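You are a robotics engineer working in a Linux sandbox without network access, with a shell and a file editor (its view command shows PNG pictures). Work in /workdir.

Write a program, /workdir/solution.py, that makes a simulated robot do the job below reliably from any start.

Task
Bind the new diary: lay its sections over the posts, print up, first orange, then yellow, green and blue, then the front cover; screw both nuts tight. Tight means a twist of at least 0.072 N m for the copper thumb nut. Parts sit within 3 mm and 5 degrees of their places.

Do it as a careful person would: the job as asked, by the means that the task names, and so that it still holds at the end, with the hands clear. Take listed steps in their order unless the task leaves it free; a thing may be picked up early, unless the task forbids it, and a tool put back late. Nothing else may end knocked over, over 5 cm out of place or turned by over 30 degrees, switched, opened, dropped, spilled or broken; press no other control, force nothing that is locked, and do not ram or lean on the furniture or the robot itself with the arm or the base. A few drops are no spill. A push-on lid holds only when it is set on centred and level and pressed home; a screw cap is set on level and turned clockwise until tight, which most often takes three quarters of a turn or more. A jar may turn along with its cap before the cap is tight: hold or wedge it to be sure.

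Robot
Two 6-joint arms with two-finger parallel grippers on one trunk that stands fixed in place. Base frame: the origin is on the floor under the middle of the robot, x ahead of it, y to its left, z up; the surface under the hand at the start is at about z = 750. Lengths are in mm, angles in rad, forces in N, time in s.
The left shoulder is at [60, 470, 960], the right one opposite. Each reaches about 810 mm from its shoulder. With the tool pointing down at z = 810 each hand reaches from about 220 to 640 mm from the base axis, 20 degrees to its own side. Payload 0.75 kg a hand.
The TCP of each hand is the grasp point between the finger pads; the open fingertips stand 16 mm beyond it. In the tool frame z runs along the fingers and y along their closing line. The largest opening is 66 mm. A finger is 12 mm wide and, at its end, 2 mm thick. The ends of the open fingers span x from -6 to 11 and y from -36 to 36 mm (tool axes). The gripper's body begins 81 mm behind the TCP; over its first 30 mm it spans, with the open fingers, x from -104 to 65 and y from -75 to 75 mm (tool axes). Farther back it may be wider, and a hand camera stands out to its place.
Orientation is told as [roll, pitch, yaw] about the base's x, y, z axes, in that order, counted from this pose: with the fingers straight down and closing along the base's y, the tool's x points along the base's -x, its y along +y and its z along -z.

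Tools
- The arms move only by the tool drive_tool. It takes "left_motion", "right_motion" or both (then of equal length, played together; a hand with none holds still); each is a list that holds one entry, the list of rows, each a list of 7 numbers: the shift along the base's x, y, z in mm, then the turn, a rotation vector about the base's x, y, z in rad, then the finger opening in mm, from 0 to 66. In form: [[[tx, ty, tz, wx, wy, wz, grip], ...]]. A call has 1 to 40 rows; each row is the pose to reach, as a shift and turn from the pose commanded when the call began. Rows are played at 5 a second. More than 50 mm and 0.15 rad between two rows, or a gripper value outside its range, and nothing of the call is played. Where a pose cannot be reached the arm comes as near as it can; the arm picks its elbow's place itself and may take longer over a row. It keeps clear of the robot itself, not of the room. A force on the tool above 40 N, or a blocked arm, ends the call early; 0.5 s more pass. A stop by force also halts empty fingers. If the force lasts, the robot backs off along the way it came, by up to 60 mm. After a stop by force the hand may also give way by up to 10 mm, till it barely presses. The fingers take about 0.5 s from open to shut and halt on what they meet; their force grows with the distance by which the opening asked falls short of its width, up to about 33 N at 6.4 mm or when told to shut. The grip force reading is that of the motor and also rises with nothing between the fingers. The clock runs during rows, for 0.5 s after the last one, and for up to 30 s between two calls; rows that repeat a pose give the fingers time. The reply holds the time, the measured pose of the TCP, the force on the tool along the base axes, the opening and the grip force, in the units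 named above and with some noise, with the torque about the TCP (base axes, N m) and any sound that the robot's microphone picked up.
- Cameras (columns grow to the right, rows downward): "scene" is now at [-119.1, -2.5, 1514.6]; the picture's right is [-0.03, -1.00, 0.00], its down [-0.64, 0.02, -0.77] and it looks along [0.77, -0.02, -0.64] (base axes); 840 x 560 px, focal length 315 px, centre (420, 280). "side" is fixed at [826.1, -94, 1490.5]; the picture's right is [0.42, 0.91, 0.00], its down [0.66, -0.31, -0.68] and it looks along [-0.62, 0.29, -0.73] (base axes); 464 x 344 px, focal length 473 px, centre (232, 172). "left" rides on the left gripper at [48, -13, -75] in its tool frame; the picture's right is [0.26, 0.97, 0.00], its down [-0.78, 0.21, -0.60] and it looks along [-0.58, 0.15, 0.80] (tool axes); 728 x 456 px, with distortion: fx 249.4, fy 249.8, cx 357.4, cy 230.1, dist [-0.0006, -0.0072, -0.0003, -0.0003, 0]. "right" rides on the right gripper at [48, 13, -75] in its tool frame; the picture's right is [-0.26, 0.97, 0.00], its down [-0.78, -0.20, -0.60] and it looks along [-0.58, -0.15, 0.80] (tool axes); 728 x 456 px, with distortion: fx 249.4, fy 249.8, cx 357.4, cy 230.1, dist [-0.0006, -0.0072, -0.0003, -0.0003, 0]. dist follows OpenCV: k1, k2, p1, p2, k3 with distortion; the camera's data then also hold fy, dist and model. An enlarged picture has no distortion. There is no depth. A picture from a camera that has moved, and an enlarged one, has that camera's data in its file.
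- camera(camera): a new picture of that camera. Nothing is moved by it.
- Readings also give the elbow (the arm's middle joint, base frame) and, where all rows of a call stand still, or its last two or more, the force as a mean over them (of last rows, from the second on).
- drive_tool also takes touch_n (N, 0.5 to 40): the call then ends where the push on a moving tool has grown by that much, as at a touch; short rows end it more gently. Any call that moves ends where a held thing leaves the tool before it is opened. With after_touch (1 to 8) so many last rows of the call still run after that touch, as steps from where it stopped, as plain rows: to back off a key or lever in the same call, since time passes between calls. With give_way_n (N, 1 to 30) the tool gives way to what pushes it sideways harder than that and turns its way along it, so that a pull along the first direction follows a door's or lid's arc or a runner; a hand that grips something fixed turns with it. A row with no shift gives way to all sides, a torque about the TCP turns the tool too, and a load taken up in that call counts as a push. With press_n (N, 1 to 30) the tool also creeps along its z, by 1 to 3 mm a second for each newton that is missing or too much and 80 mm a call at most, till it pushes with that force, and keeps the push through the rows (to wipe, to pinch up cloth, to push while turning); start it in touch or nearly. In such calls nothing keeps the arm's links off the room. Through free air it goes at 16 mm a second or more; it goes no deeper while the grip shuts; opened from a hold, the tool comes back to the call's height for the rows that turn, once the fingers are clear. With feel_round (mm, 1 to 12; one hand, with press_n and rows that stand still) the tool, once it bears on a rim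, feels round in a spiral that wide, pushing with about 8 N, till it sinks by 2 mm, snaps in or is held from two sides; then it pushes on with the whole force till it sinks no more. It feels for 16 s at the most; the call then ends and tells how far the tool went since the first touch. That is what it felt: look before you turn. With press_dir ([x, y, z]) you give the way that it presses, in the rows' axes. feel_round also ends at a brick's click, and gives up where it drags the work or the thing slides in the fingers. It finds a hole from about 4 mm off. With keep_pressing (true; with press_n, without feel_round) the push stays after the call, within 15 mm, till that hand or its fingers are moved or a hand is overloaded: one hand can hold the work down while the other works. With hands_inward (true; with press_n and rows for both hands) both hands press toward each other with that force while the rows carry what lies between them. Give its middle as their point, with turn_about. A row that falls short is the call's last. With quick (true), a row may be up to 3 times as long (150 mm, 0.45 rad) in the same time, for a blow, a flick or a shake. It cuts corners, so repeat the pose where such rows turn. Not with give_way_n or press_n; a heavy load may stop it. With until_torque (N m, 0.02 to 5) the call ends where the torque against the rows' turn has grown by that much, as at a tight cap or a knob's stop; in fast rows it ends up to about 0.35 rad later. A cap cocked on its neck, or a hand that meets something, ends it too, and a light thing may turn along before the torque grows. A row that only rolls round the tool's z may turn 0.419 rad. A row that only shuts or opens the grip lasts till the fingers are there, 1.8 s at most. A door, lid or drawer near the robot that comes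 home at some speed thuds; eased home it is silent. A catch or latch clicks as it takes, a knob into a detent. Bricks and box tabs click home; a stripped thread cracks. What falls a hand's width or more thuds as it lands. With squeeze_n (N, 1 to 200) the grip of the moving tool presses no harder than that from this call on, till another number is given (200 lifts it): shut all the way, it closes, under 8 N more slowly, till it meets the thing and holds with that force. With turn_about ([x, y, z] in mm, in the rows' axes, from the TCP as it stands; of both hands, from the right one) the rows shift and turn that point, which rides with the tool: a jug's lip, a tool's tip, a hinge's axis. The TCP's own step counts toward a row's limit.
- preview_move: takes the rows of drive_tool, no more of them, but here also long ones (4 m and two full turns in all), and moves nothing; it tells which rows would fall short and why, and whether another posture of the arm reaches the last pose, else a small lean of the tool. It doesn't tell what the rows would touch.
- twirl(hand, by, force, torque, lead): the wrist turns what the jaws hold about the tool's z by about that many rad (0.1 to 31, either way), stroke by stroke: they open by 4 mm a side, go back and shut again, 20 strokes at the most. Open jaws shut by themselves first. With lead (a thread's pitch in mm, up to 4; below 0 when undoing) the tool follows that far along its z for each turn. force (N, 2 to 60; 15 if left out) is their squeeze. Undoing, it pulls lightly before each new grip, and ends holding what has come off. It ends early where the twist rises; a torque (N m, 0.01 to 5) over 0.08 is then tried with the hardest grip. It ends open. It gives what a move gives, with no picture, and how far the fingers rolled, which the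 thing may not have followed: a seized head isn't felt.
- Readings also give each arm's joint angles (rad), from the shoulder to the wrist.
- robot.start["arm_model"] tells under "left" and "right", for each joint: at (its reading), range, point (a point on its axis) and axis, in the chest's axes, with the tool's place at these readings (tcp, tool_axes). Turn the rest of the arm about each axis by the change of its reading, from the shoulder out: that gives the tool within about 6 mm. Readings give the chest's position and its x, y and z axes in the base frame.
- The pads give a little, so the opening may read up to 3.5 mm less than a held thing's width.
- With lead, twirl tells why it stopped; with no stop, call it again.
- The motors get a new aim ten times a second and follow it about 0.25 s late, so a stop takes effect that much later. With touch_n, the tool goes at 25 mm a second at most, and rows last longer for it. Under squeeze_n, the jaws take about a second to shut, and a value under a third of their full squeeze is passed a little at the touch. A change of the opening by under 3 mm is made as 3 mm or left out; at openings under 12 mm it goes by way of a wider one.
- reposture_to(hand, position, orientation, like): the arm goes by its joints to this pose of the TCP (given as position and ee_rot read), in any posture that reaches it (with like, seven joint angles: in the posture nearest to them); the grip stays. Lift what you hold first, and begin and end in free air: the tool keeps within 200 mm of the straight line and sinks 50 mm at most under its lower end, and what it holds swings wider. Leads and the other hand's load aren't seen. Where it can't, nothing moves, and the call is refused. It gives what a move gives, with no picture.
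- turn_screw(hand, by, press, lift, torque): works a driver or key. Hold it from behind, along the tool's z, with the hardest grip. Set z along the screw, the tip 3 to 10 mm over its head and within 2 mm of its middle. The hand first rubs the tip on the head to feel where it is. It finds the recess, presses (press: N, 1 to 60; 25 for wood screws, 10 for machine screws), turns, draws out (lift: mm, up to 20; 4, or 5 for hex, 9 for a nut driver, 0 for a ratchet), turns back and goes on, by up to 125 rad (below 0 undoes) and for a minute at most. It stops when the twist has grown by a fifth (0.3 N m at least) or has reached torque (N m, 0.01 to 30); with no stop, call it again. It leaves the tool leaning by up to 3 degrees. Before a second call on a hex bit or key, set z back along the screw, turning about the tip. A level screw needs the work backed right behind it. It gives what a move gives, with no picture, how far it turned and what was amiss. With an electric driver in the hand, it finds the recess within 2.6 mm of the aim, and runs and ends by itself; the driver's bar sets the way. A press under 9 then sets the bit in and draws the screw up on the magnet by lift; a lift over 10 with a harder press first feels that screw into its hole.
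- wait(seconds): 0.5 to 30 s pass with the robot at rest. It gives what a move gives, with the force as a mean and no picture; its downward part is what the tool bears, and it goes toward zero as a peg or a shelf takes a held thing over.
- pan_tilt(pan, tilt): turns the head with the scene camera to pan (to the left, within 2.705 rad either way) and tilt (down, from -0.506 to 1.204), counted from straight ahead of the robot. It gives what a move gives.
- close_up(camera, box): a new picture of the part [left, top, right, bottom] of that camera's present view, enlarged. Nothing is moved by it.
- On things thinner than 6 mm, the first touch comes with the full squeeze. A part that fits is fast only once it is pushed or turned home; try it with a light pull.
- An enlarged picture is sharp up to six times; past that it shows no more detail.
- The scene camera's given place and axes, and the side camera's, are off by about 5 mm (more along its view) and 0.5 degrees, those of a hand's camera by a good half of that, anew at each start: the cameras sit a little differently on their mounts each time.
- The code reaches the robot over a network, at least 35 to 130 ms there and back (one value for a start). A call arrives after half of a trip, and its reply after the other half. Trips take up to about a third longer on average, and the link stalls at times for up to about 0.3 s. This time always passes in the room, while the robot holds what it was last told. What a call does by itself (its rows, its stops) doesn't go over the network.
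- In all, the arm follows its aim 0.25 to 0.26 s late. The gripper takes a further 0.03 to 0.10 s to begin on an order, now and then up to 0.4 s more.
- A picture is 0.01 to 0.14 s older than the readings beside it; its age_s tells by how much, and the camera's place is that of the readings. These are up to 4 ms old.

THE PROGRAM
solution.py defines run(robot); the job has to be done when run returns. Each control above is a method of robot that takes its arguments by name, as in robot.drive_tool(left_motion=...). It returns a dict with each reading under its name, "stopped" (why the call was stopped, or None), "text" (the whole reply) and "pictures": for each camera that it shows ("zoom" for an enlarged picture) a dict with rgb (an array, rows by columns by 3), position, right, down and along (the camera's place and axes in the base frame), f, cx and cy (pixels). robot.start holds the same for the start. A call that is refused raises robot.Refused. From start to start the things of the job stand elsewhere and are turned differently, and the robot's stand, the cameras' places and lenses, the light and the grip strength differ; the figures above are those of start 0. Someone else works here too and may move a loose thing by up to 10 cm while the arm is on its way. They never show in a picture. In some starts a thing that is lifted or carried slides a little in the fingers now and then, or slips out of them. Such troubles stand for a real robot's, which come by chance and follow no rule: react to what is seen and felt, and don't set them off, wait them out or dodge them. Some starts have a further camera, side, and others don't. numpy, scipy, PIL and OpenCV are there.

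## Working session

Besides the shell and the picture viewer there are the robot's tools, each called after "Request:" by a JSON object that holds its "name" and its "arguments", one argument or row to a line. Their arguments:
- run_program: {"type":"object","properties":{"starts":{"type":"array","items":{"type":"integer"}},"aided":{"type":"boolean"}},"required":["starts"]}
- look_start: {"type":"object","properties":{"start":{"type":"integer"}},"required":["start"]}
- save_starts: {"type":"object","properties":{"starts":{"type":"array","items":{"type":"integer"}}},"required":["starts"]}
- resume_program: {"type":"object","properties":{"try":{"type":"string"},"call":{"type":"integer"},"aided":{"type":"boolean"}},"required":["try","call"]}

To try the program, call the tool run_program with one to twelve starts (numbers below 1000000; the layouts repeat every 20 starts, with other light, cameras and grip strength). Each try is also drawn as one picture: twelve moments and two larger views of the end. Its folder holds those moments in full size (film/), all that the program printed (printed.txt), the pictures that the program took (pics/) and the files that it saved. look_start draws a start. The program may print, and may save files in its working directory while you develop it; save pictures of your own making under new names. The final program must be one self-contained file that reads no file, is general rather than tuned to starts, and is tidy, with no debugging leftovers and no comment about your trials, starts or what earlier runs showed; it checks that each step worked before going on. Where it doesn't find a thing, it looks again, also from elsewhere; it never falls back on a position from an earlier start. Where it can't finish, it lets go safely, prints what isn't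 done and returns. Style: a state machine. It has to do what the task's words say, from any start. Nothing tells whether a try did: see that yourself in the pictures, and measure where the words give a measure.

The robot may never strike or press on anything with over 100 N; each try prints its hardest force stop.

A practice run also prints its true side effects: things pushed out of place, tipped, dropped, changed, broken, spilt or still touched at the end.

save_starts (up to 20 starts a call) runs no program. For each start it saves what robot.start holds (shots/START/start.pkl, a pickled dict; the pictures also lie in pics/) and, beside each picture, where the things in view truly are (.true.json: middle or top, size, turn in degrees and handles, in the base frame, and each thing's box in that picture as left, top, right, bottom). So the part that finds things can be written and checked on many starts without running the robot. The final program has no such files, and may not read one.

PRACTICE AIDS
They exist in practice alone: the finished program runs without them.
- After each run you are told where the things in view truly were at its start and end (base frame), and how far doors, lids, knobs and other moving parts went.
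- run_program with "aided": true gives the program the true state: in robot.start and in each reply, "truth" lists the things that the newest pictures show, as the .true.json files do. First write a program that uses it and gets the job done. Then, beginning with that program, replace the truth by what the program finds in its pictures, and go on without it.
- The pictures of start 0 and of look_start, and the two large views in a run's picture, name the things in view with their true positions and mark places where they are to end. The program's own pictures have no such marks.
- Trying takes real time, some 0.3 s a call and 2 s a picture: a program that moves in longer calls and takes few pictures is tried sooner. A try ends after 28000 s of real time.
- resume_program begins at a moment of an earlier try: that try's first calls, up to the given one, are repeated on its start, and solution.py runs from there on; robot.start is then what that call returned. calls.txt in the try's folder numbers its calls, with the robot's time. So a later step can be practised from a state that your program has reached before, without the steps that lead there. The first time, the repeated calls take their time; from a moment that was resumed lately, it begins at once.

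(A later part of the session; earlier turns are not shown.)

View /workdir/tmp/m.png

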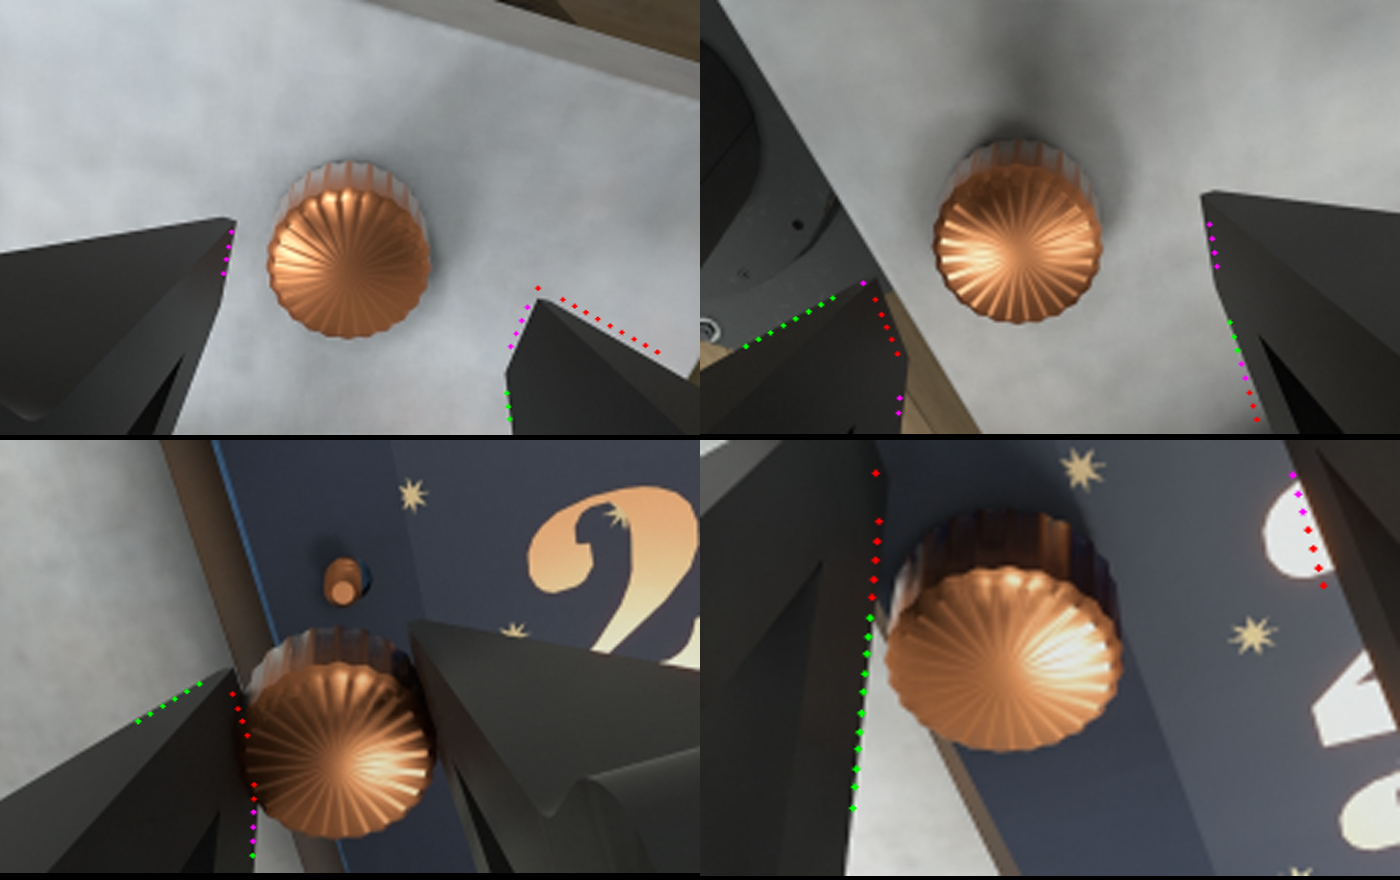

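```bash
cd /workdir && ls && wc -l src/*.py && cat src/a_kin.py src/b_arm.py
```

```text
__pycache__
pics
runs
shots
solution.py
src
start0
tmp
tools
  138 src/a_kin.py
  220 src/b_arm.py
  269 src/c_cam.py
   84 src/d_shapes.py
  195 src/e_rig.py
  584 src/f_job.py
  112 src/x_debug.py
   15 src/x_util.py
 1617 total
from contextlib import suppress
from enum import Enum, auto

import cv2
import numpy as np
from scipy.optimize import least_squares, linear_sum_assignment
from scipy.spatial import ConvexHull
from scipy.spatial.transform import Rotation

X, Y, Z = np.eye(3)
OCTAHEDRON = np.r_[np.eye(3), -np.eye(3)]
TOOL_DOWN = np.diag([-1.0, 1.0, -1.0])


# ---------------------------------------------------------------- geometry

def unit(v):
    v = np.asarray(v, float)
    return v / np.linalg.norm(v, axis=-1, keepdims=True)


def rot(vector):
    return cv2.Rodrigues(np.asarray(vector, float))[0]


def rotvec(matrix):
    return Rotation.from_matrix(matrix).as_rotvec()


class Pose:
    """A rigid frame: the columns of R are its axes, p is its origin."""

    def __init__(self, R=None, p=None):
        self.R = np.eye(3) if R is None else np.array(R, float)
        self.p = np.zeros(3) if p is None else np.array(p, float)

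    def __matmul__(self, other):
        return Pose(self.R @ other.R, self.R @ other.p + self.p)

    def __call__(self, points):
        return np.asarray(points, float) @ self.R.T + self.p

    def inv(self):
        return Pose(self.R.T, -self.R.T @ self.p)

    def shifted(self, shift):
        return Pose(self.R, self.p + shift)

    def advanced(self, distance):
        return self.shifted(distance * self.R[:, 2])

    def turned(self, vector, about=None):
        about = self.p if about is None else np.asarray(about, float)
        turn = rot(vector)
        return Pose(turn @ self.R, about + turn @ (self.p - about))

    def step_to(self, other):
        return np.r_[other.p - self.p, rotvec(other.R @ self.R.T)]

    def stepped(self, step):
        return Pose(rot(step[3:6]) @ self.R, self.p + step[:3])


def flat_pose(position, yaw):
    return Pose(rot(Z * np.radians(yaw)), position)


def frame(y, z, p):
    z = unit(z)
    x = unit(np.cross(y, z))
    return Pose(np.c_[x, np.cross(z, x), z], p)


# ---------------------------------------------------------------- arms

LONGEST_STRETCH = 598.0    # from shoulder to wrist, with the elbow still a little bent
FREE_AIR = 890.0           # nothing on the desk stands higher


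class Kinematics:
    """Forward and inverse kinematics from the arm model that the robot reports."""

    def __init__(self, model, chest):
        self.at = np.array(model["at"])
        self.low, self.high = np.array(model["range"]).T
        self.points = chest(model["point"])
        self.axes = np.array(model["axis"]) @ chest.R.T
        self.joints = [i for i in range(7) if self.high[i] > self.low[i]]
        axes = model["tool_axes"]
        self.tool = chest @ frame(axes[1], axes[2], model["tcp"])
        self.shoulder = self.points[1]
        self.hand_length = np.linalg.norm(self.tool.p - self.points[5])

    def chain(self, q):
        link, points, axes = Pose(), self.points.copy(), np.zeros((7, 3))
        for i in self.joints:
            points[i], axes[i] = link(self.points[i]), link.R @ unit(self.axes[i])
            link = link.turned(axes[i] * (q[i] - self.at[i]), points[i])
        return link @ self.tool, points, axes

    def forward(self, q):
        return self.chain(q)[0]

    def jacobian(self, q):
        pose, points, axes = self.chain(q)
        return pose, np.c_[np.cross(axes, pose.p - points), axes].T

    def inverse(self, goal, seed, margin=0.05):
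        """Joint angles near the seed that reach the goal, or None."""
        q = np.array(seed, float)
        weight = np.array([1, 1, 1, 200, 200, 200.0])
        for _ in range(80):
            pose, jacobian = self.jacobian(q)
            error = pose.step_to(goal) * weight
            if np.linalg.norm(error) < 0.02:
                return q
            jacobian = jacobian * weight[:, None]
            step = jacobian.T @ np.linalg.solve(jacobian @ jacobian.T + 25 * np.eye(6), error)
            q += step * min(1.0, 0.3 / np.abs(step).max())
            q[self.joints] = np.clip(q, self.low + margin, self.high - margin)[self.joints]
        return None

    def load(self, q):
        """Rough torque of the arm's own weight about each joint, in N m."""
        tool, points, axes = self.chain(q)
        torque = np.zeros(7)
        for last, mass, centre in ((1, 0.8, (points[1] + points[3]) / 2), (3, 0.7, (points[3] + points[5]) / 2),
                                   (6, 0.8, tool([-10, 0, -120]))):
            arm = (centre - points)[:last + 1] / 1000
            torque[:last + 1] += 9.81 * mass * (arm[:, 0] * axes[:last + 1, 1] - arm[:, 1] * axes[:last + 1, 0])
        return torque

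    def overreach(self, pose, spare=0.0):
        """The level shift by which a tool pose lies beyond the arm's length; zero if it is within."""
        span = pose.advanced(-self.hand_length).p - self.shoulder
        level = span * [1, 1, 0]
        longest = np.sqrt(max((LONGEST_STRETCH - spare) ** 2 - span[2] ** 2, 0))
        return unit(level) * max(np.linalg.norm(level) - longest, 0)


class Trouble(Exception):
    """A step did not work out."""


class Arm:
    """One arm, driven to true poses: calibration, sag and joint friction are allowed for."""

    SAG = np.array([0, 2.9, 0, 2.8, 12, 10, 0]) * 1e-3        # rad per N m
    STICTION = np.array([4, 8.5, 0, 5.5, 2, 2, 3.5]) * 1e-3   # rad that a command leads a moving joint

    def __init__(self, rig, side):
        self.rig, self.side = rig, side
        start = rig.robot.start
        chest = Pose(np.array(start["chest axes"]).T, start["chest position"])
        self.kin = Kinematics(start["arm_model"][side], chest)
        self.offsets, self.flex = np.zeros(7), np.zeros(7)
        self.given_mount = self.mount = None
        self.grip = 66.0
        self.cargo, self.berth = np.zeros((0, 3)), None
        self.aim, self.wish, self.in_step = self.read_pose, self.joints, False
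        self.push, self.extra = np.zeros(7), np.zeros(7)

    def read(self, name):
        return np.array(self.rig.reading[f"{self.side}_{name}"], float)

    @property
    def gap(self):
        return float(self.read("finger_gap"))

    @property
    def read_pose(self):
        turn = Rotation.from_euler("xyz", self.read("ee_rot")).as_matrix()
        return Pose(turn @ TOOL_DOWN, self.read("position"))

    def joints_at(self, read_pose):
        coarse = self.read("joint angles")
        fine = self.kin.inverse(read_pose, coarse, -0.1)
        return coarse if fine is None else fine

    @property
    def joints(self):
        return self.joints_at(self.read_pose)

    def true_pose(self, q):
        return self.kin.forward(q + self.offsets + self.flex * self.kin.load(q))

    @property
    def pose(self):
        return self.true_pose(self.joints)

    @property
    def goal(self):
        return self.true_pose(self.wish)

    def solve(self, goal, seed=None):
        """Joint readings at which the tool truly stands at the goal, or None."""
        seed = self.wish if seed is None else seed
        q = self.kin.inverse(goal, seed + self.offsets, 0.06)
        return None if q is None else q - self.offsets - self.flex * self.kin.load(q)

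    def require(self, goal, seed=None):
        q = self.solve(goal, seed)
        if q is None:
            raise Trouble(f"the {self.side} arm does not reach")
        return q

    def upright(self, goal):
        """Joints for a goal with the wrist bent downwards and the arm not fully stretched, or None."""
        if self.kin.overreach(goal, -4).any():
            return None
        for roll in (0, -2, 2):
            q = self.solve(goal, np.array([0.8, 0.2, 0, 1.6, 0, 1.3, roll]))
            if q is not None and q[5] > 0.15:
                return q
        return None

    def raised(self, pose, height):
        """The pose lifted, and drawn towards the shoulder as far as the arm's length demands."""
        pose = pose.shifted(Z * height)
        return pose.shifted(-self.kin.overreach(pose, -2))

    def command(self, q):
        """The pose to ask for so that the joints arrive at q."""
        self.push = np.clip(self.push + (q - self.wish) / 0.002, -1, 1)
        self.wish = q
        return self.kin.forward(np.clip(q - self.SAG * self.kin.load(q) + self.STICTION * self.push + self.extra,
                                        self.kin.low, self.kin.high))

    def follow(self, path, **options):
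        """Drive through the joint positions, one to a row; returns False if a rising twist ended the move."""
        for first in range(0, len(path), 40):
            poses = [self.command(q) for q in path[first:first + 40]]
            rows = [[*map(float, self.aim.step_to(pose)), float(self.grip)] for pose in poses]
            reply = self.rig.call("drive_tool", **{f"{self.side}_motion": [rows]}, **options)
            self.aim = poses[-1]
            if reply["stopped"]:
                self.lose_step()
                if "torque grew" in reply["stopped"]:
                    return False
                raise Trouble(f"the {self.side} arm was stopped: {reply['stopped']}")
            if "out of reach" in reply["text"]:
                self.lose_step()
        return True

    def lose_step(self):
        """After a move that ended by itself the commanded pose can only be estimated."""
        self.wish, self.push, self.extra, self.in_step = self.joints, np.zeros(7), np.zeros(7), False
        self.aim = self.command(self.wish)

    def regain_step(self):
        """In free air, an absolute command makes the commanded pose known again."""
        if not self.in_step:
            self.aim = self.command(self.wish)
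            self.rig.call("reposture_to", hand=self.side, position=self.aim.p.tolist(), like=self.wish.tolist(),
                          orientation=Rotation.from_matrix(self.aim.R @ TOOL_DOWN).as_euler("xyz").tolist())
            self.in_step = True

    def move(self, *goals, speed=15.0):
        """Straight lines through the goals; the speed is in mm a row."""
        path = [self.wish]
        for start, goal in zip([self.goal, *goals], goals):
            step = start.step_to(goal)
            count = int(max(np.linalg.norm(step[:3]), 200 * np.linalg.norm(step[3:])) / speed) + 1
            for i in range(count):
                path.append(self.require(start.stepped(step * (i + 1) / count), path[-1]))
        self.follow(path[1:])

    def lowest(self, q):
        return self.true_pose(q)(np.vstack([HAND_HULL, self.cargo]))[:, 2].min()

    def rise(self):
        """Straight up into free air, slowly at first."""
        start, lack = self.goal, FREE_AIR + 5 - self.lowest(self.wish)
        if lack > 10:
            self.move(self.raised(start, min(lack, 40)), speed=5)
        if lack > 50:
            self.move(self.raised(start, 20 + lack / 2), self.raised(start, lack))

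    def swing(self, end):
        """A free move in joint space, raised at the shoulder so that hand and cargo stay in free air."""
        if end is None:
            raise Trouble(f"the {self.side} arm does not reach")
        self.regain_step()
        self.extra[:] = 0
        path = self.wish + np.linspace(0, 1, 41)[:, None] * (end - self.wish)
        lowest = np.array([self.lowest(q) for q in path])
        lack = np.maximum(np.linspace(*np.minimum(lowest[[0, -1]], FREE_AIR), 41) - lowest, 0)
        bump = np.sin(np.linspace(0, np.pi, 41))
        radius = np.array([np.linalg.norm((self.kin.forward(q).p - self.kin.shoulder)[:2]) for q in path])
        path[:, 1] -= bump * np.max(lack[1:-1] / bump[1:-1] / np.maximum(radius[1:-1], 200))
        poses = [self.kin.forward(q) for q in path]
        steps = np.array([a.step_to(b) for a, b in zip(poses, poses[1:])])
        effort = np.max([np.linalg.norm(steps[:, :3], axis=1) / 24, np.linalg.norm(steps[:, 3:], axis=1) / 0.08,
                         np.abs(np.diff(path, axis=0)).max(1) / 0.1], axis=0)
        effort = np.r_[0, np.cumsum(effort + 1e-6)]
        count = int(effort[-1]) + 3
        times = effort[-1] * (1 - np.cos(np.pi * np.arange(1, count + 1) / count)) / 2
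        self.follow(np.stack([np.interp(times, effort, joint) for joint in path.T], axis=1))

    def nudge(self, shift, point=(0, 0, 0)):
        """Shift a tool point a little with the three big joints alone, which answer most evenly."""
        q, big = self.joints, [0, 1, 3]
        _, centres, axes = self.kin.chain(q)
        change = np.zeros(7)
        change[big] = np.linalg.solve(np.cross(axes, self.pose(point) - centres)[big].T, shift)
        self.extra += self.wish - q - 0.2 * change
        self.wish = q
        self.follow([q + change])

    def settle(self, target, point=(0, 0, 0), tolerance=0.7, weights=(1, 1, 1), tries=10):
        """Nudge until the tool point is at the target; returns what is left."""
        for remaining in range(tries, -1, -1):
            error = target - self.pose(point)
            miss = np.linalg.norm(error * weights)
            if miss < tolerance * (1 if remaining > tries // 3 else 1.5) or not remaining:
                return miss
            self.nudge(error * min(1.0, 4 / np.linalg.norm(error)), point)

    def roll(self, angle, speed, **options):
        """Turn the last joint alone to the angle, at so many rad a row; returns False if a twist stopped it."""
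        angles = np.linspace(self.wish[6], angle, int(abs(angle - self.wish[6]) / speed) + 2)[1:]
        return self.follow([np.r_[self.wish[:6], value] for value in angles], **options)

    def twist_after(self, turn):
        """The twist that the wrist gives at the end of a short, slow clockwise turn, in N m."""
        self.roll(self.wish[6] + turn, 0.06)
        twists = [self.read("torque")[2]]
        for _ in range(3):
            self.rig.call("wait", seconds=0.5)
            twists.append(self.read("torque")[2])
        return float(np.mean(twists))

    def set_grip(self, opening):
        self.grip = opening
        self.follow([self.wish] * 3)

    def holds(self, width):
        return self.grip == 0 and max(width - 3.5, 0.8) < self.gap < width + 3

    def confirm(self, width, name):
        if not self.holds(width):
            raise Trouble(f"the {self.side} hand does not hold {name}")

    def grasp(self, width, name):
        self.set_grip(0)
        if not self.holds(width):
            self.set_grip(0)
        self.confirm(width, name)

    def release(self, opening):
        self.cargo, self.berth = np.zeros((0, 3)), None
        self.set_grip(opening)

    def bodies(self):
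        """The hand and the forearm, as things that hide others."""
        joints = self.kin.chain(self.joints)[1]
        forearm = Solid((joints[[3, 5], None] + 35 * OCTAHEDRON).reshape(-1, 3), "black", False)
        return [(hand_solids(self.gap), self.pose), ([forearm], Pose())]
```

```bash
cd /workdir && cat src/c_cam.py src/d_shapes.py
```

```text
# ---------------------------------------------------------------- pictures

GAMMA = 2.2


def ramp(values, low, high):
    return np.clip((values - low) / (high - low), 0, 1)


def sample(image, pixels):
    grid = np.asarray(pixels, np.float32)
    flat = cv2.remap(image, grid.reshape(-1, grid.shape[-2], 2), None, cv2.INTER_LINEAR,
                     borderMode=cv2.BORDER_REPLICATE)
    return flat.reshape(grid.shape[:-1] + image.shape[2:])


def colour_cast(rgb):
    """The tint of a camera, taken from the bright, nearly grey parts of a picture."""
    pixels = rgb[::3, ::3].reshape(-1, 3).astype(float)
    pixels = pixels[(pixels.max(1) < 248) & (pixels.min(1) > 0.7 * pixels.max(1))]
    if len(pixels) < 100:
        return np.ones(3)
    bright = np.median(pixels[pixels.min(1) >= 0.7 * np.percentile(pixels.min(1), 97)], axis=0)
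    return bright / bright.mean()


class View:
    """A picture with its pinhole camera; `pose` has x right, y down and z along the view."""

    def __init__(self, picture, cast, scale=1.0):
        self.f, self.centre = scale * picture["f"], scale * np.array([picture["cx"], picture["cy"]]) - 0.5
        self.pose = frame(picture["down"], picture["along"], picture["position"])
        self.rgb = cv2.resize(np.ascontiguousarray(picture["rgb"], np.uint8), None, fx=scale, fy=scale,
                              interpolation=cv2.INTER_AREA)
        self.size = np.array(self.rgb.shape[1::-1])
        self.light = cv2.GaussianBlur((self.rgb / np.float32(255)) ** GAMMA, (0, 0), 0.7)
        smooth = cv2.GaussianBlur(self.rgb / cast.astype(np.float32), (0, 0), 0.8)
        self.hue, self.chroma, value = cv2.split(cv2.cvtColor(smooth, cv2.COLOR_RGB2HSV))
        self.value = value / max(np.percentile(value[::4, ::4], 95), 120)
        self.masks = {}

    def project(self, points):
        local = self.pose.inv()(points)
        return self.centre + self.f * local[..., :2] / np.maximum(local[..., 2:], 1e-3)

    def shows(self, pixels, border=4):
        return np.all((pixels > border) & (pixels < self.size - 1 - border), axis=-1)

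    def rays(self, pixels):
        flat = (np.asarray(pixels, float) - self.centre) / self.f
        return unit(np.concatenate([flat, np.ones_like(flat[..., :1])], -1) @ self.pose.R.T)

    def on_level(self, pixels, height):
        rays = self.rays(pixels)
        return self.pose.p + rays * (height - self.pose.p[2]) / rays[..., 2:]

    def mask(self, colour, blur=0.0):
        """How much each pixel looks like the named colour, from 0 to 1."""
        if (colour, blur) not in self.masks:
            if blur:
                mask = cv2.GaussianBlur(self.mask(colour), (0, 0), blur)
            else:
                (hue, sure, out), chroma, value = PALETTE[colour]
                mask = ramp(np.abs((self.hue - hue + 180) % 360 - 180), out, sure)
                for channel, (a, b, c, d) in ((self.chroma, chroma), (self.value, value)):
                    mask = mask * ramp(channel, a, b) * ramp(channel, d, c)
            self.masks[colour, blur] = mask.astype(np.float32)
        return self.masks[colour, blur]


# Hue (middle, sure within, out beyond), then saturation and brightness (from, full, full, to).
PALETTE = {
    "white": ((0, 181, 182), (-1, 0, 0.2, 0.33), (0.35, 0.55, 8, 9)),
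    "orange": ((24, 9, 15), (0.5, 0.66, 1, 2), (0.12, 0.22, 8, 9)),
    "yellow": ((53, 10, 17), (0.35, 0.55, 1, 2), (0.12, 0.22, 8, 9)),
    "green": ((115, 32, 45), (0.18, 0.3, 1, 2), (0.12, 0.22, 8, 9)),
    "blue": ((211, 10, 18), (0.3, 0.45, 1, 2), (0.2, 0.32, 8, 9)),
    "navy": ((235, 25, 70), (0.08, 0.2, 1, 2), (-1, 0, 0.38, 0.5)),
    "brown": ((20, 16, 30), (0.14, 0.26, 0.6, 0.75), (-1, 0, 0.6, 0.85)),
    "wood": ((30, 10, 18), (0.3, 0.45, 0.75, 0.9), (-1, 0, 0.8, 1.0)),
    "copper": ((20, 12, 20), (0.25, 0.42, 1, 2), (0.1, 0.2, 8, 9)),
    "black": ((0, 181, 182), (-1, 0, 0.45, 0.7), (-1, 0, 0.28, 0.42)),
}


# ---------------------------------------------------------------- fitting shapes to pictures

class Solid:
    """A convex piece of one colour; only traced pieces give edges to fit, all of them hide others."""

    def __init__(self, corners, colour, traced=True):
        self.corners, self.colour, self.traced = np.array(corners, float), colour, traced
        hull = ConvexHull(self.corners)
        self.faces = hull.equations
        self.planes = np.unique(self.faces.round(6), axis=0)
        self.edges = np.array([(a, b, *np.delete(hull.simplices[a], k))
                               for a in range(len(self.faces)) for k, b in enumerate(hull.neighbors[a]) if a < b])

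    def distance(self, eye, rays):
        """How far each ray travels before it meets the piece."""
        slope = rays @ self.planes[:, :3].T
        slope[np.abs(slope) < 1e-9] = 1e-9
        reach = -(self.planes[:, :3] @ eye + self.planes[:, 3]) / slope
        enter, leave = np.where(slope < 0, reach, 0).max(1), np.where(slope > 0, reach, np.inf).min(1)
        return np.where((enter < leave) & (enter > 0), enter, np.inf)

    def silhouette(self, eye):
        """Close points along the outline seen from the eye, with their tangents and inward normals."""
        facing = self.faces[:, :3] @ eye + self.faces[:, 3] > 0
        rows = [np.zeros((0, 9))]
        for _, _, i, j in self.edges[facing[self.edges[:, 0]] != facing[self.edges[:, 1]]]:
            a, b = self.corners[i], self.corners[j]
            length = np.linalg.norm(b - a)
            inward = unit(np.cross(a - eye, b - a))
            inward *= np.sign(inward @ (self.corners.mean(0) - a))
            trim = min(3.0, 0.15 * length)
            along = np.arange(trim, length - trim, 0.25)[:, None] / length
            rows.append(np.c_[a + along * (b - a), np.tile(np.r_[(b - a) / length, inward], (len(along), 1))])
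        return np.split(np.vstack(rows), 3, axis=1)


def first_hit(view, pixels, bodies):
    """Distance and colour of the nearest modelled piece behind each pixel."""
    rays = view.rays(pixels)
    nearest, colours = np.full(len(rays), np.inf), np.full(len(rays), "", "U8")
    for solids, pose in bodies:
        eye, local = pose.inv()(view.pose.p), rays @ pose.R
        for solid in solids:
            distance = solid.distance(eye, local)
            colours[distance < nearest] = solid.colour
            nearest = np.minimum(nearest, distance)
    return nearest, colours


class Outline:
    """The colour borders that a body at a given pose shows in one view."""

    def __init__(self, view, solids, pose, others, spacing):
        self.view = view
        rows, colours = [np.zeros((0, 7))], []
        for solid in (s for s in solids if s.traced):
            points, tangents, inward = solid.silhouette(pose.inv()(view.pose.p))
            pixels = view.project(pose(points))
            run = view.project(pose(points + 0.25 * tangents)) - pixels
            length = np.linalg.norm(run, axis=1) * view.shows(pixels)
            keep = np.diff(np.cumsum(length) // spacing, prepend=0) > 0
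            normals = unit(run[keep] @ [[0, 1], [-1, 0]])
            side = view.project(pose(points[keep] + 0.25 * inward[keep])) - pixels[keep]
            normals *= np.sign(np.sum(normals * side, axis=1, keepdims=True))
            rows.append(np.c_[points[keep], pixels[keep], normals])
            colours += [solid.colour] * keep.sum()
        points, pixels, normals = np.split(np.vstack(rows), [3, 5], axis=1)
        colours, bodies = np.array(colours, "U8"), [(solids, pose), *others]
        reach = np.linalg.norm(pose(points) - view.pose.p, axis=1)
        (_, inner), (depth, edge), (_, near), (_, far) = (
            first_hit(view, pixels + step * normals, bodies) for step in (2.5, 0.2, -0.2, -2.5))
        keep = (inner == colours) & (edge == colours) & (depth > reach - 4) & (near != colours) & (far != colours)
        self.points, self.normals, self.colours = points[keep], normals[keep], colours[keep]
        self.plain = (near == far)[keep]

    def slopes(self, pose):
        """Pixels of inward movement of each point for a small step of the body."""
        world = pose(self.points)
        here = self.view.project(world)
        shift = np.stack([np.sum((self.view.project(world + 0.01 * axis) - here) * self.normals, axis=1) / 0.01
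                          for axis in (X, Y, Z)], axis=1)
        return np.c_[shift, np.cross(world - pose.p, shift)]

    def lookup(self, pixels, blur=0.0):
        """Each point's own colour mask at pixels[..., point, :]."""
        values = np.zeros(pixels.shape[:-1], np.float32)
        for colour in set(self.colours):
            own = self.colours == colour
            values[..., own] = sample(self.view.mask(colour, blur), pixels[..., own, :])
        return values

    def contrast(self, turns, shifts, scale):
        """Summed colour step across the outline, for each of many poses."""
        pixels = self.view.project(self.points @ turns.transpose(0, 2, 1) + shifts[:, None])
        step = scale * self.normals
        return (self.lookup(pixels + step, 0.6 * scale) - self.lookup(pixels - step, 0.6 * scale)).sum(1)

    def measure(self, pose, width):
        """Inward offset of the picture's edge from each point, and how clear that edge is."""
        if not len(self.points):
            return np.zeros(0), np.zeros(0)
        offsets = np.arange(-width - 2, width + 2.1, 0.5)
        pixels = self.view.project(pose(self.points)) + offsets[:, None, None] * self.normals
        light, mask = sample(self.view.light, pixels), self.lookup(pixels)
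        light *= 255 / GAMMA * (light.mean(0) + 0.004) ** (1 / GAMMA - 1)
        slope = np.linalg.norm(light[6:-2] - light[2:-6], axis=-1)
        step, offsets = np.maximum(mask[8:] - mask[:-8], 0), offsets[4:-4]
        peaks = (slope[1:-1] >= slope[:-2]) & (slope[1:-1] > slope[2:])
        merit = peaks * np.sqrt(slope[1:-1]) * step[1:-1] / (1 + (offsets[1:-1, None] / width) ** 2)
        best, each = merit.argmax(0) + 1, np.arange(len(self.points))
        a, b, c = slope[best - 1, each], slope[best, each], slope[best + 1, each]
        fine = np.clip(0.25 * (c - a) / np.maximum(2 * b - a - c, 1e-3), -0.5, 0.5)
        return offsets[best] + fine, (merit.max(0) > 0) * ramp(step[best, each], 0.08, 0.4) * ramp(b, 4, 16)


def spread(shift, turn, lever=(0, 0, 0), axes=np.eye(3)):
    """Covariance of a pose: shifts in mm, and turns in degrees about a point `lever` short of the origin."""
    modes = np.zeros((6, 6))
    modes[:3, :3] = (axes * shift).T
    modes[3:, 3:] = (axes * np.radians(turn)).T
    modes[3:, :3] = np.cross(modes[3:, 3:], lever)
    return modes.T @ modes + np.diag([1e-4] * 3 + [1e-8] * 3)


class Fit:
    """The pose of a body that best explains its edges in the views, near a guess with a known spread."""

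    def __init__(self, views, solids, guess, prior, others=(), spacing=5.0):
        self.views, self.solids, self.others, self.spacing = views, solids, others, spacing
        self.guess, self.stiffness = guess, np.linalg.inv(prior)
        self.pose, self.quality, self.support, self.covariance = guess, 0.0, 0.0, prior
        results = [self.refine(pose) for pose in self.search(prior)]
        if results:
            _, self.pose, self.quality, self.support, self.covariance = max(results, key=lambda r: r[0])

    def outlines(self, pose, thinning=1.0):
        return [Outline(view, self.solids, pose, self.others, self.spacing * thinning) for view in self.views]

    def search(self, prior):
        """Coarse to fine random search on blurred colour masks; returns the best few distinct poses."""
        random = np.random.default_rng(0)
        outlines = self.outlines(self.guess)
        thinning = max(1.0, sum(len(o.points) for o in outlines) / 160)
        slopes = np.vstack([o.slopes(self.guess) for o in outlines])
        if len(slopes) < 6:
            return []
        metric = slopes.T @ slopes / len(slopes)
        roam = np.sqrt(np.trace(metric @ prior))
        kept, scatter = np.zeros((1, 6)), 1.5 * prior
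        for scale in [s for s in (12.0, 8.0, 5.0, 5.0, 3.0, 3.0, 2.0) if s < max(0.6 * roam, 2.5)]:
            steps = np.vstack([kept, kept[random.integers(len(kept), size=1800)]
                               + random.standard_normal((1800, 6)) @ np.linalg.cholesky(scatter).T])
            turns = Rotation.from_rotvec(steps[:, 3:]).as_matrix() @ self.guess.R
            outlines = self.outlines(self.guess.stepped(kept[0]), thinning)
            score = sum(o.contrast(turns, self.guess.p + steps[:, :3], scale) for o in outlines)
            score = score / max(sum(len(o.points) for o in outlines), 1)
            steps = steps[np.argsort(0.002 * np.sum(steps @ self.stiffness * steps, axis=1) - score)]
            kept = []
            while len(steps) and len(kept) < 16:
                kept.append(steps[0])
                apart = steps - steps[0]
                steps = steps[np.sum(apart @ metric * apart, axis=1) > (0.8 * scale) ** 2]
            kept, scatter = np.array(kept), np.linalg.inv(4 * self.stiffness + 8 * metric / scale ** 2)
        return [self.guess, *(self.guess.stepped(step) for step in kept[:2])]

    def refine(self, pose):
        """Robust least squares on the edges, to a fraction of a pixel."""
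        for width in (5.0, 3.0, 2.5):
            outlines = self.outlines(pose)
            slopes = np.vstack([o.slopes(pose) for o in outlines])
            offsets, clear = np.hstack([o.measure(pose, width) for o in outlines])
            trust = clear * np.where(np.hstack([o.plain for o in outlines]), 1.0, 0.3)
            away, step = self.guess.step_to(pose), np.zeros(6)
            for tolerance in (width, 1.5, 1.0, 0.7, 0.7):
                weight = 0.5 * trust / (1 + ((offsets - slopes @ step) / tolerance) ** 2) ** 2
                normal = slopes.T @ (weight[:, None] * slopes) + self.stiffness
                step = np.linalg.solve(normal, slopes.T @ (weight * offsets) - self.stiffness @ away)
            pose = pose.stepped(step)
        support = np.sum(clear * ramp(np.abs(offsets - slopes @ step), 1.6, 0.8))
        away = self.guess.step_to(pose)
        quality = support / max(len(offsets), 6)
        return quality - 0.002 * away @ self.stiffness @ away, pose, quality, support, np.linalg.inv(normal)


# ---------------------------------------------------------------- shapes
# Parts and cradle have x towards the head of the page, y towards the spine and z out of the print.

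def box(xs, ys, zs, colour, traced=True):
    return Solid([(x, y, z) for x in xs for y in ys for z in zs], colour, traced)


def round_solid(rings, colour, centre=(0, 0), traced=True):
    angles = np.arange(24) * np.pi / 12
    return Solid([(centre[0] + r * np.cos(a), centre[1] + r * np.sin(a), z) for r, z in rings for a in angles],
                 colour, traced)


def finger_solids(gap):
    """The fingers with a small margin."""
    levels = [(17, (-2.5, 11), (0, 3)), (-45, (-24, 28), (0, 17)), (-60, (-27, 30), (-0.5, 30)),
              (-81, (-27, 30), (-0.5, 32))]
    return [Solid([(x, side * (gap / 2 + y), z) for z, xs, ys in piece for x in xs for y in ys], "black", False)
            for side in (-1, 1) for piece in (levels[:2], levels[1:])]


def corners_of(solids):
    return np.vstack([solid.corners for solid in solids])


HAND_BODY = [box(*span, "black", False) for span in (
    ((-25, 35), (-75, 75), (-115, -81)), ((-104, -25), (-24, 24), (-135, -81)),
    ((30, 66), (-30, 30), (-100, -65)), ((-35, 35), (-45, 45), (-230, -115)))]
HAND_HULL = corners_of(HAND_BODY + finger_solids(66))


def hand_solids(gap):
    return finger_solids(gap) + HAND_BODY


# The cradle's origin is the middle of the back cover's upper face.
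CRADLE_HEIGHT = 53.0
POSTS = np.array([[-40.0, 42.5, 29.0], [40.0, 42.5, 29.0]])
CRADLE = [
    box((-70, 70), (-51, 33), (0, 0.2), "white"),
    box((-76, 76), (-54.5, 54.5), (-3, 0), "navy", False),
    box((-88.4, 88.4), (55.1, 67), (-53, 0), "brown"),
    box((-76.6, 76.6), (-25, 55.1), (-53, -3), "brown", False),
    *(box((76.6 * s, 88.4 * s), (-64.9, 55.1), (-53, 0), "brown") for s in (-1, 1)),
    *(box((60.5 * s, 76.6 * s), (-64.9, -55.1), (-53, 0), "brown") for s in (-1, 1)),
    *(box((60.5 * s, 76.6 * s), (-55.1, -25), (-53, -3), "brown", False) for s in (-1, 1)),
    *(round_solid([(2.5, 0), (2.5, 28), (1.5, 29)], "copper", post[:2], False) for post in POSTS),
]

POST_TIP = [round_solid([(2.5, -6), (2.5, -1), (1.5, 0)], "copper")]

# The sorter's origin is the middle of its foot, with x along the slots and z up.
SLOTS = 38.0 * np.arange(-2, 3)
SORTER = [box((-60, 60), (-90, 90), (0, 8), "wood"),
          *(box((-60, 60), (y + 3.5 * s, y + 8.5 * s), (8, 40), "wood", False) for y in SLOTS for s in (-1, 1))]

# A nut's origin is the middle of its underside.
NUT_WIDTH, PITCH = 20.0, 0.8
NUT = [round_solid([(9.9, 0), (9.9, 8.8), (8.2, 10.3), (2, 11)], "copper")]


class Part:
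    """A section or the front cover; its origin is its middle."""

    def __init__(self, name, colour, length, width, thickness):
        self.name, self.colour, self.thickness = name, colour, thickness
        self.half = x, y, z = np.array([length, width, thickness]) / 2
        self.holes = np.array([[post[0], y - 12, -z] for post in POSTS])
        self.corners = box((-x, x), (-y, y), (-z, z), colour).corners
        if colour == "navy":
            self.solids = [Solid(self.corners, colour)]
        else:
            self.solids = [*(box((-x, x), (-y, y), (s * z, s * (z - 0.7)), colour) for s in (-1, 1)),
                           box((-x, x), (-y, y), (0.7 - z, z - 0.7), "white")]

    def in_slot(self, y):
        return Pose(np.c_[-X, -Z, -Y], [0, y, 8 + self.half[1]])


PARTS = [*(Part(f"the {colour} section", colour, 148, 105, 5) for colour in ("orange", "yellow", "green", "blue")),
         Part("the front cover", "navy", 152, 109, 3)]
STACK_HEIGHT = sum(part.thickness for part in PARTS)
```

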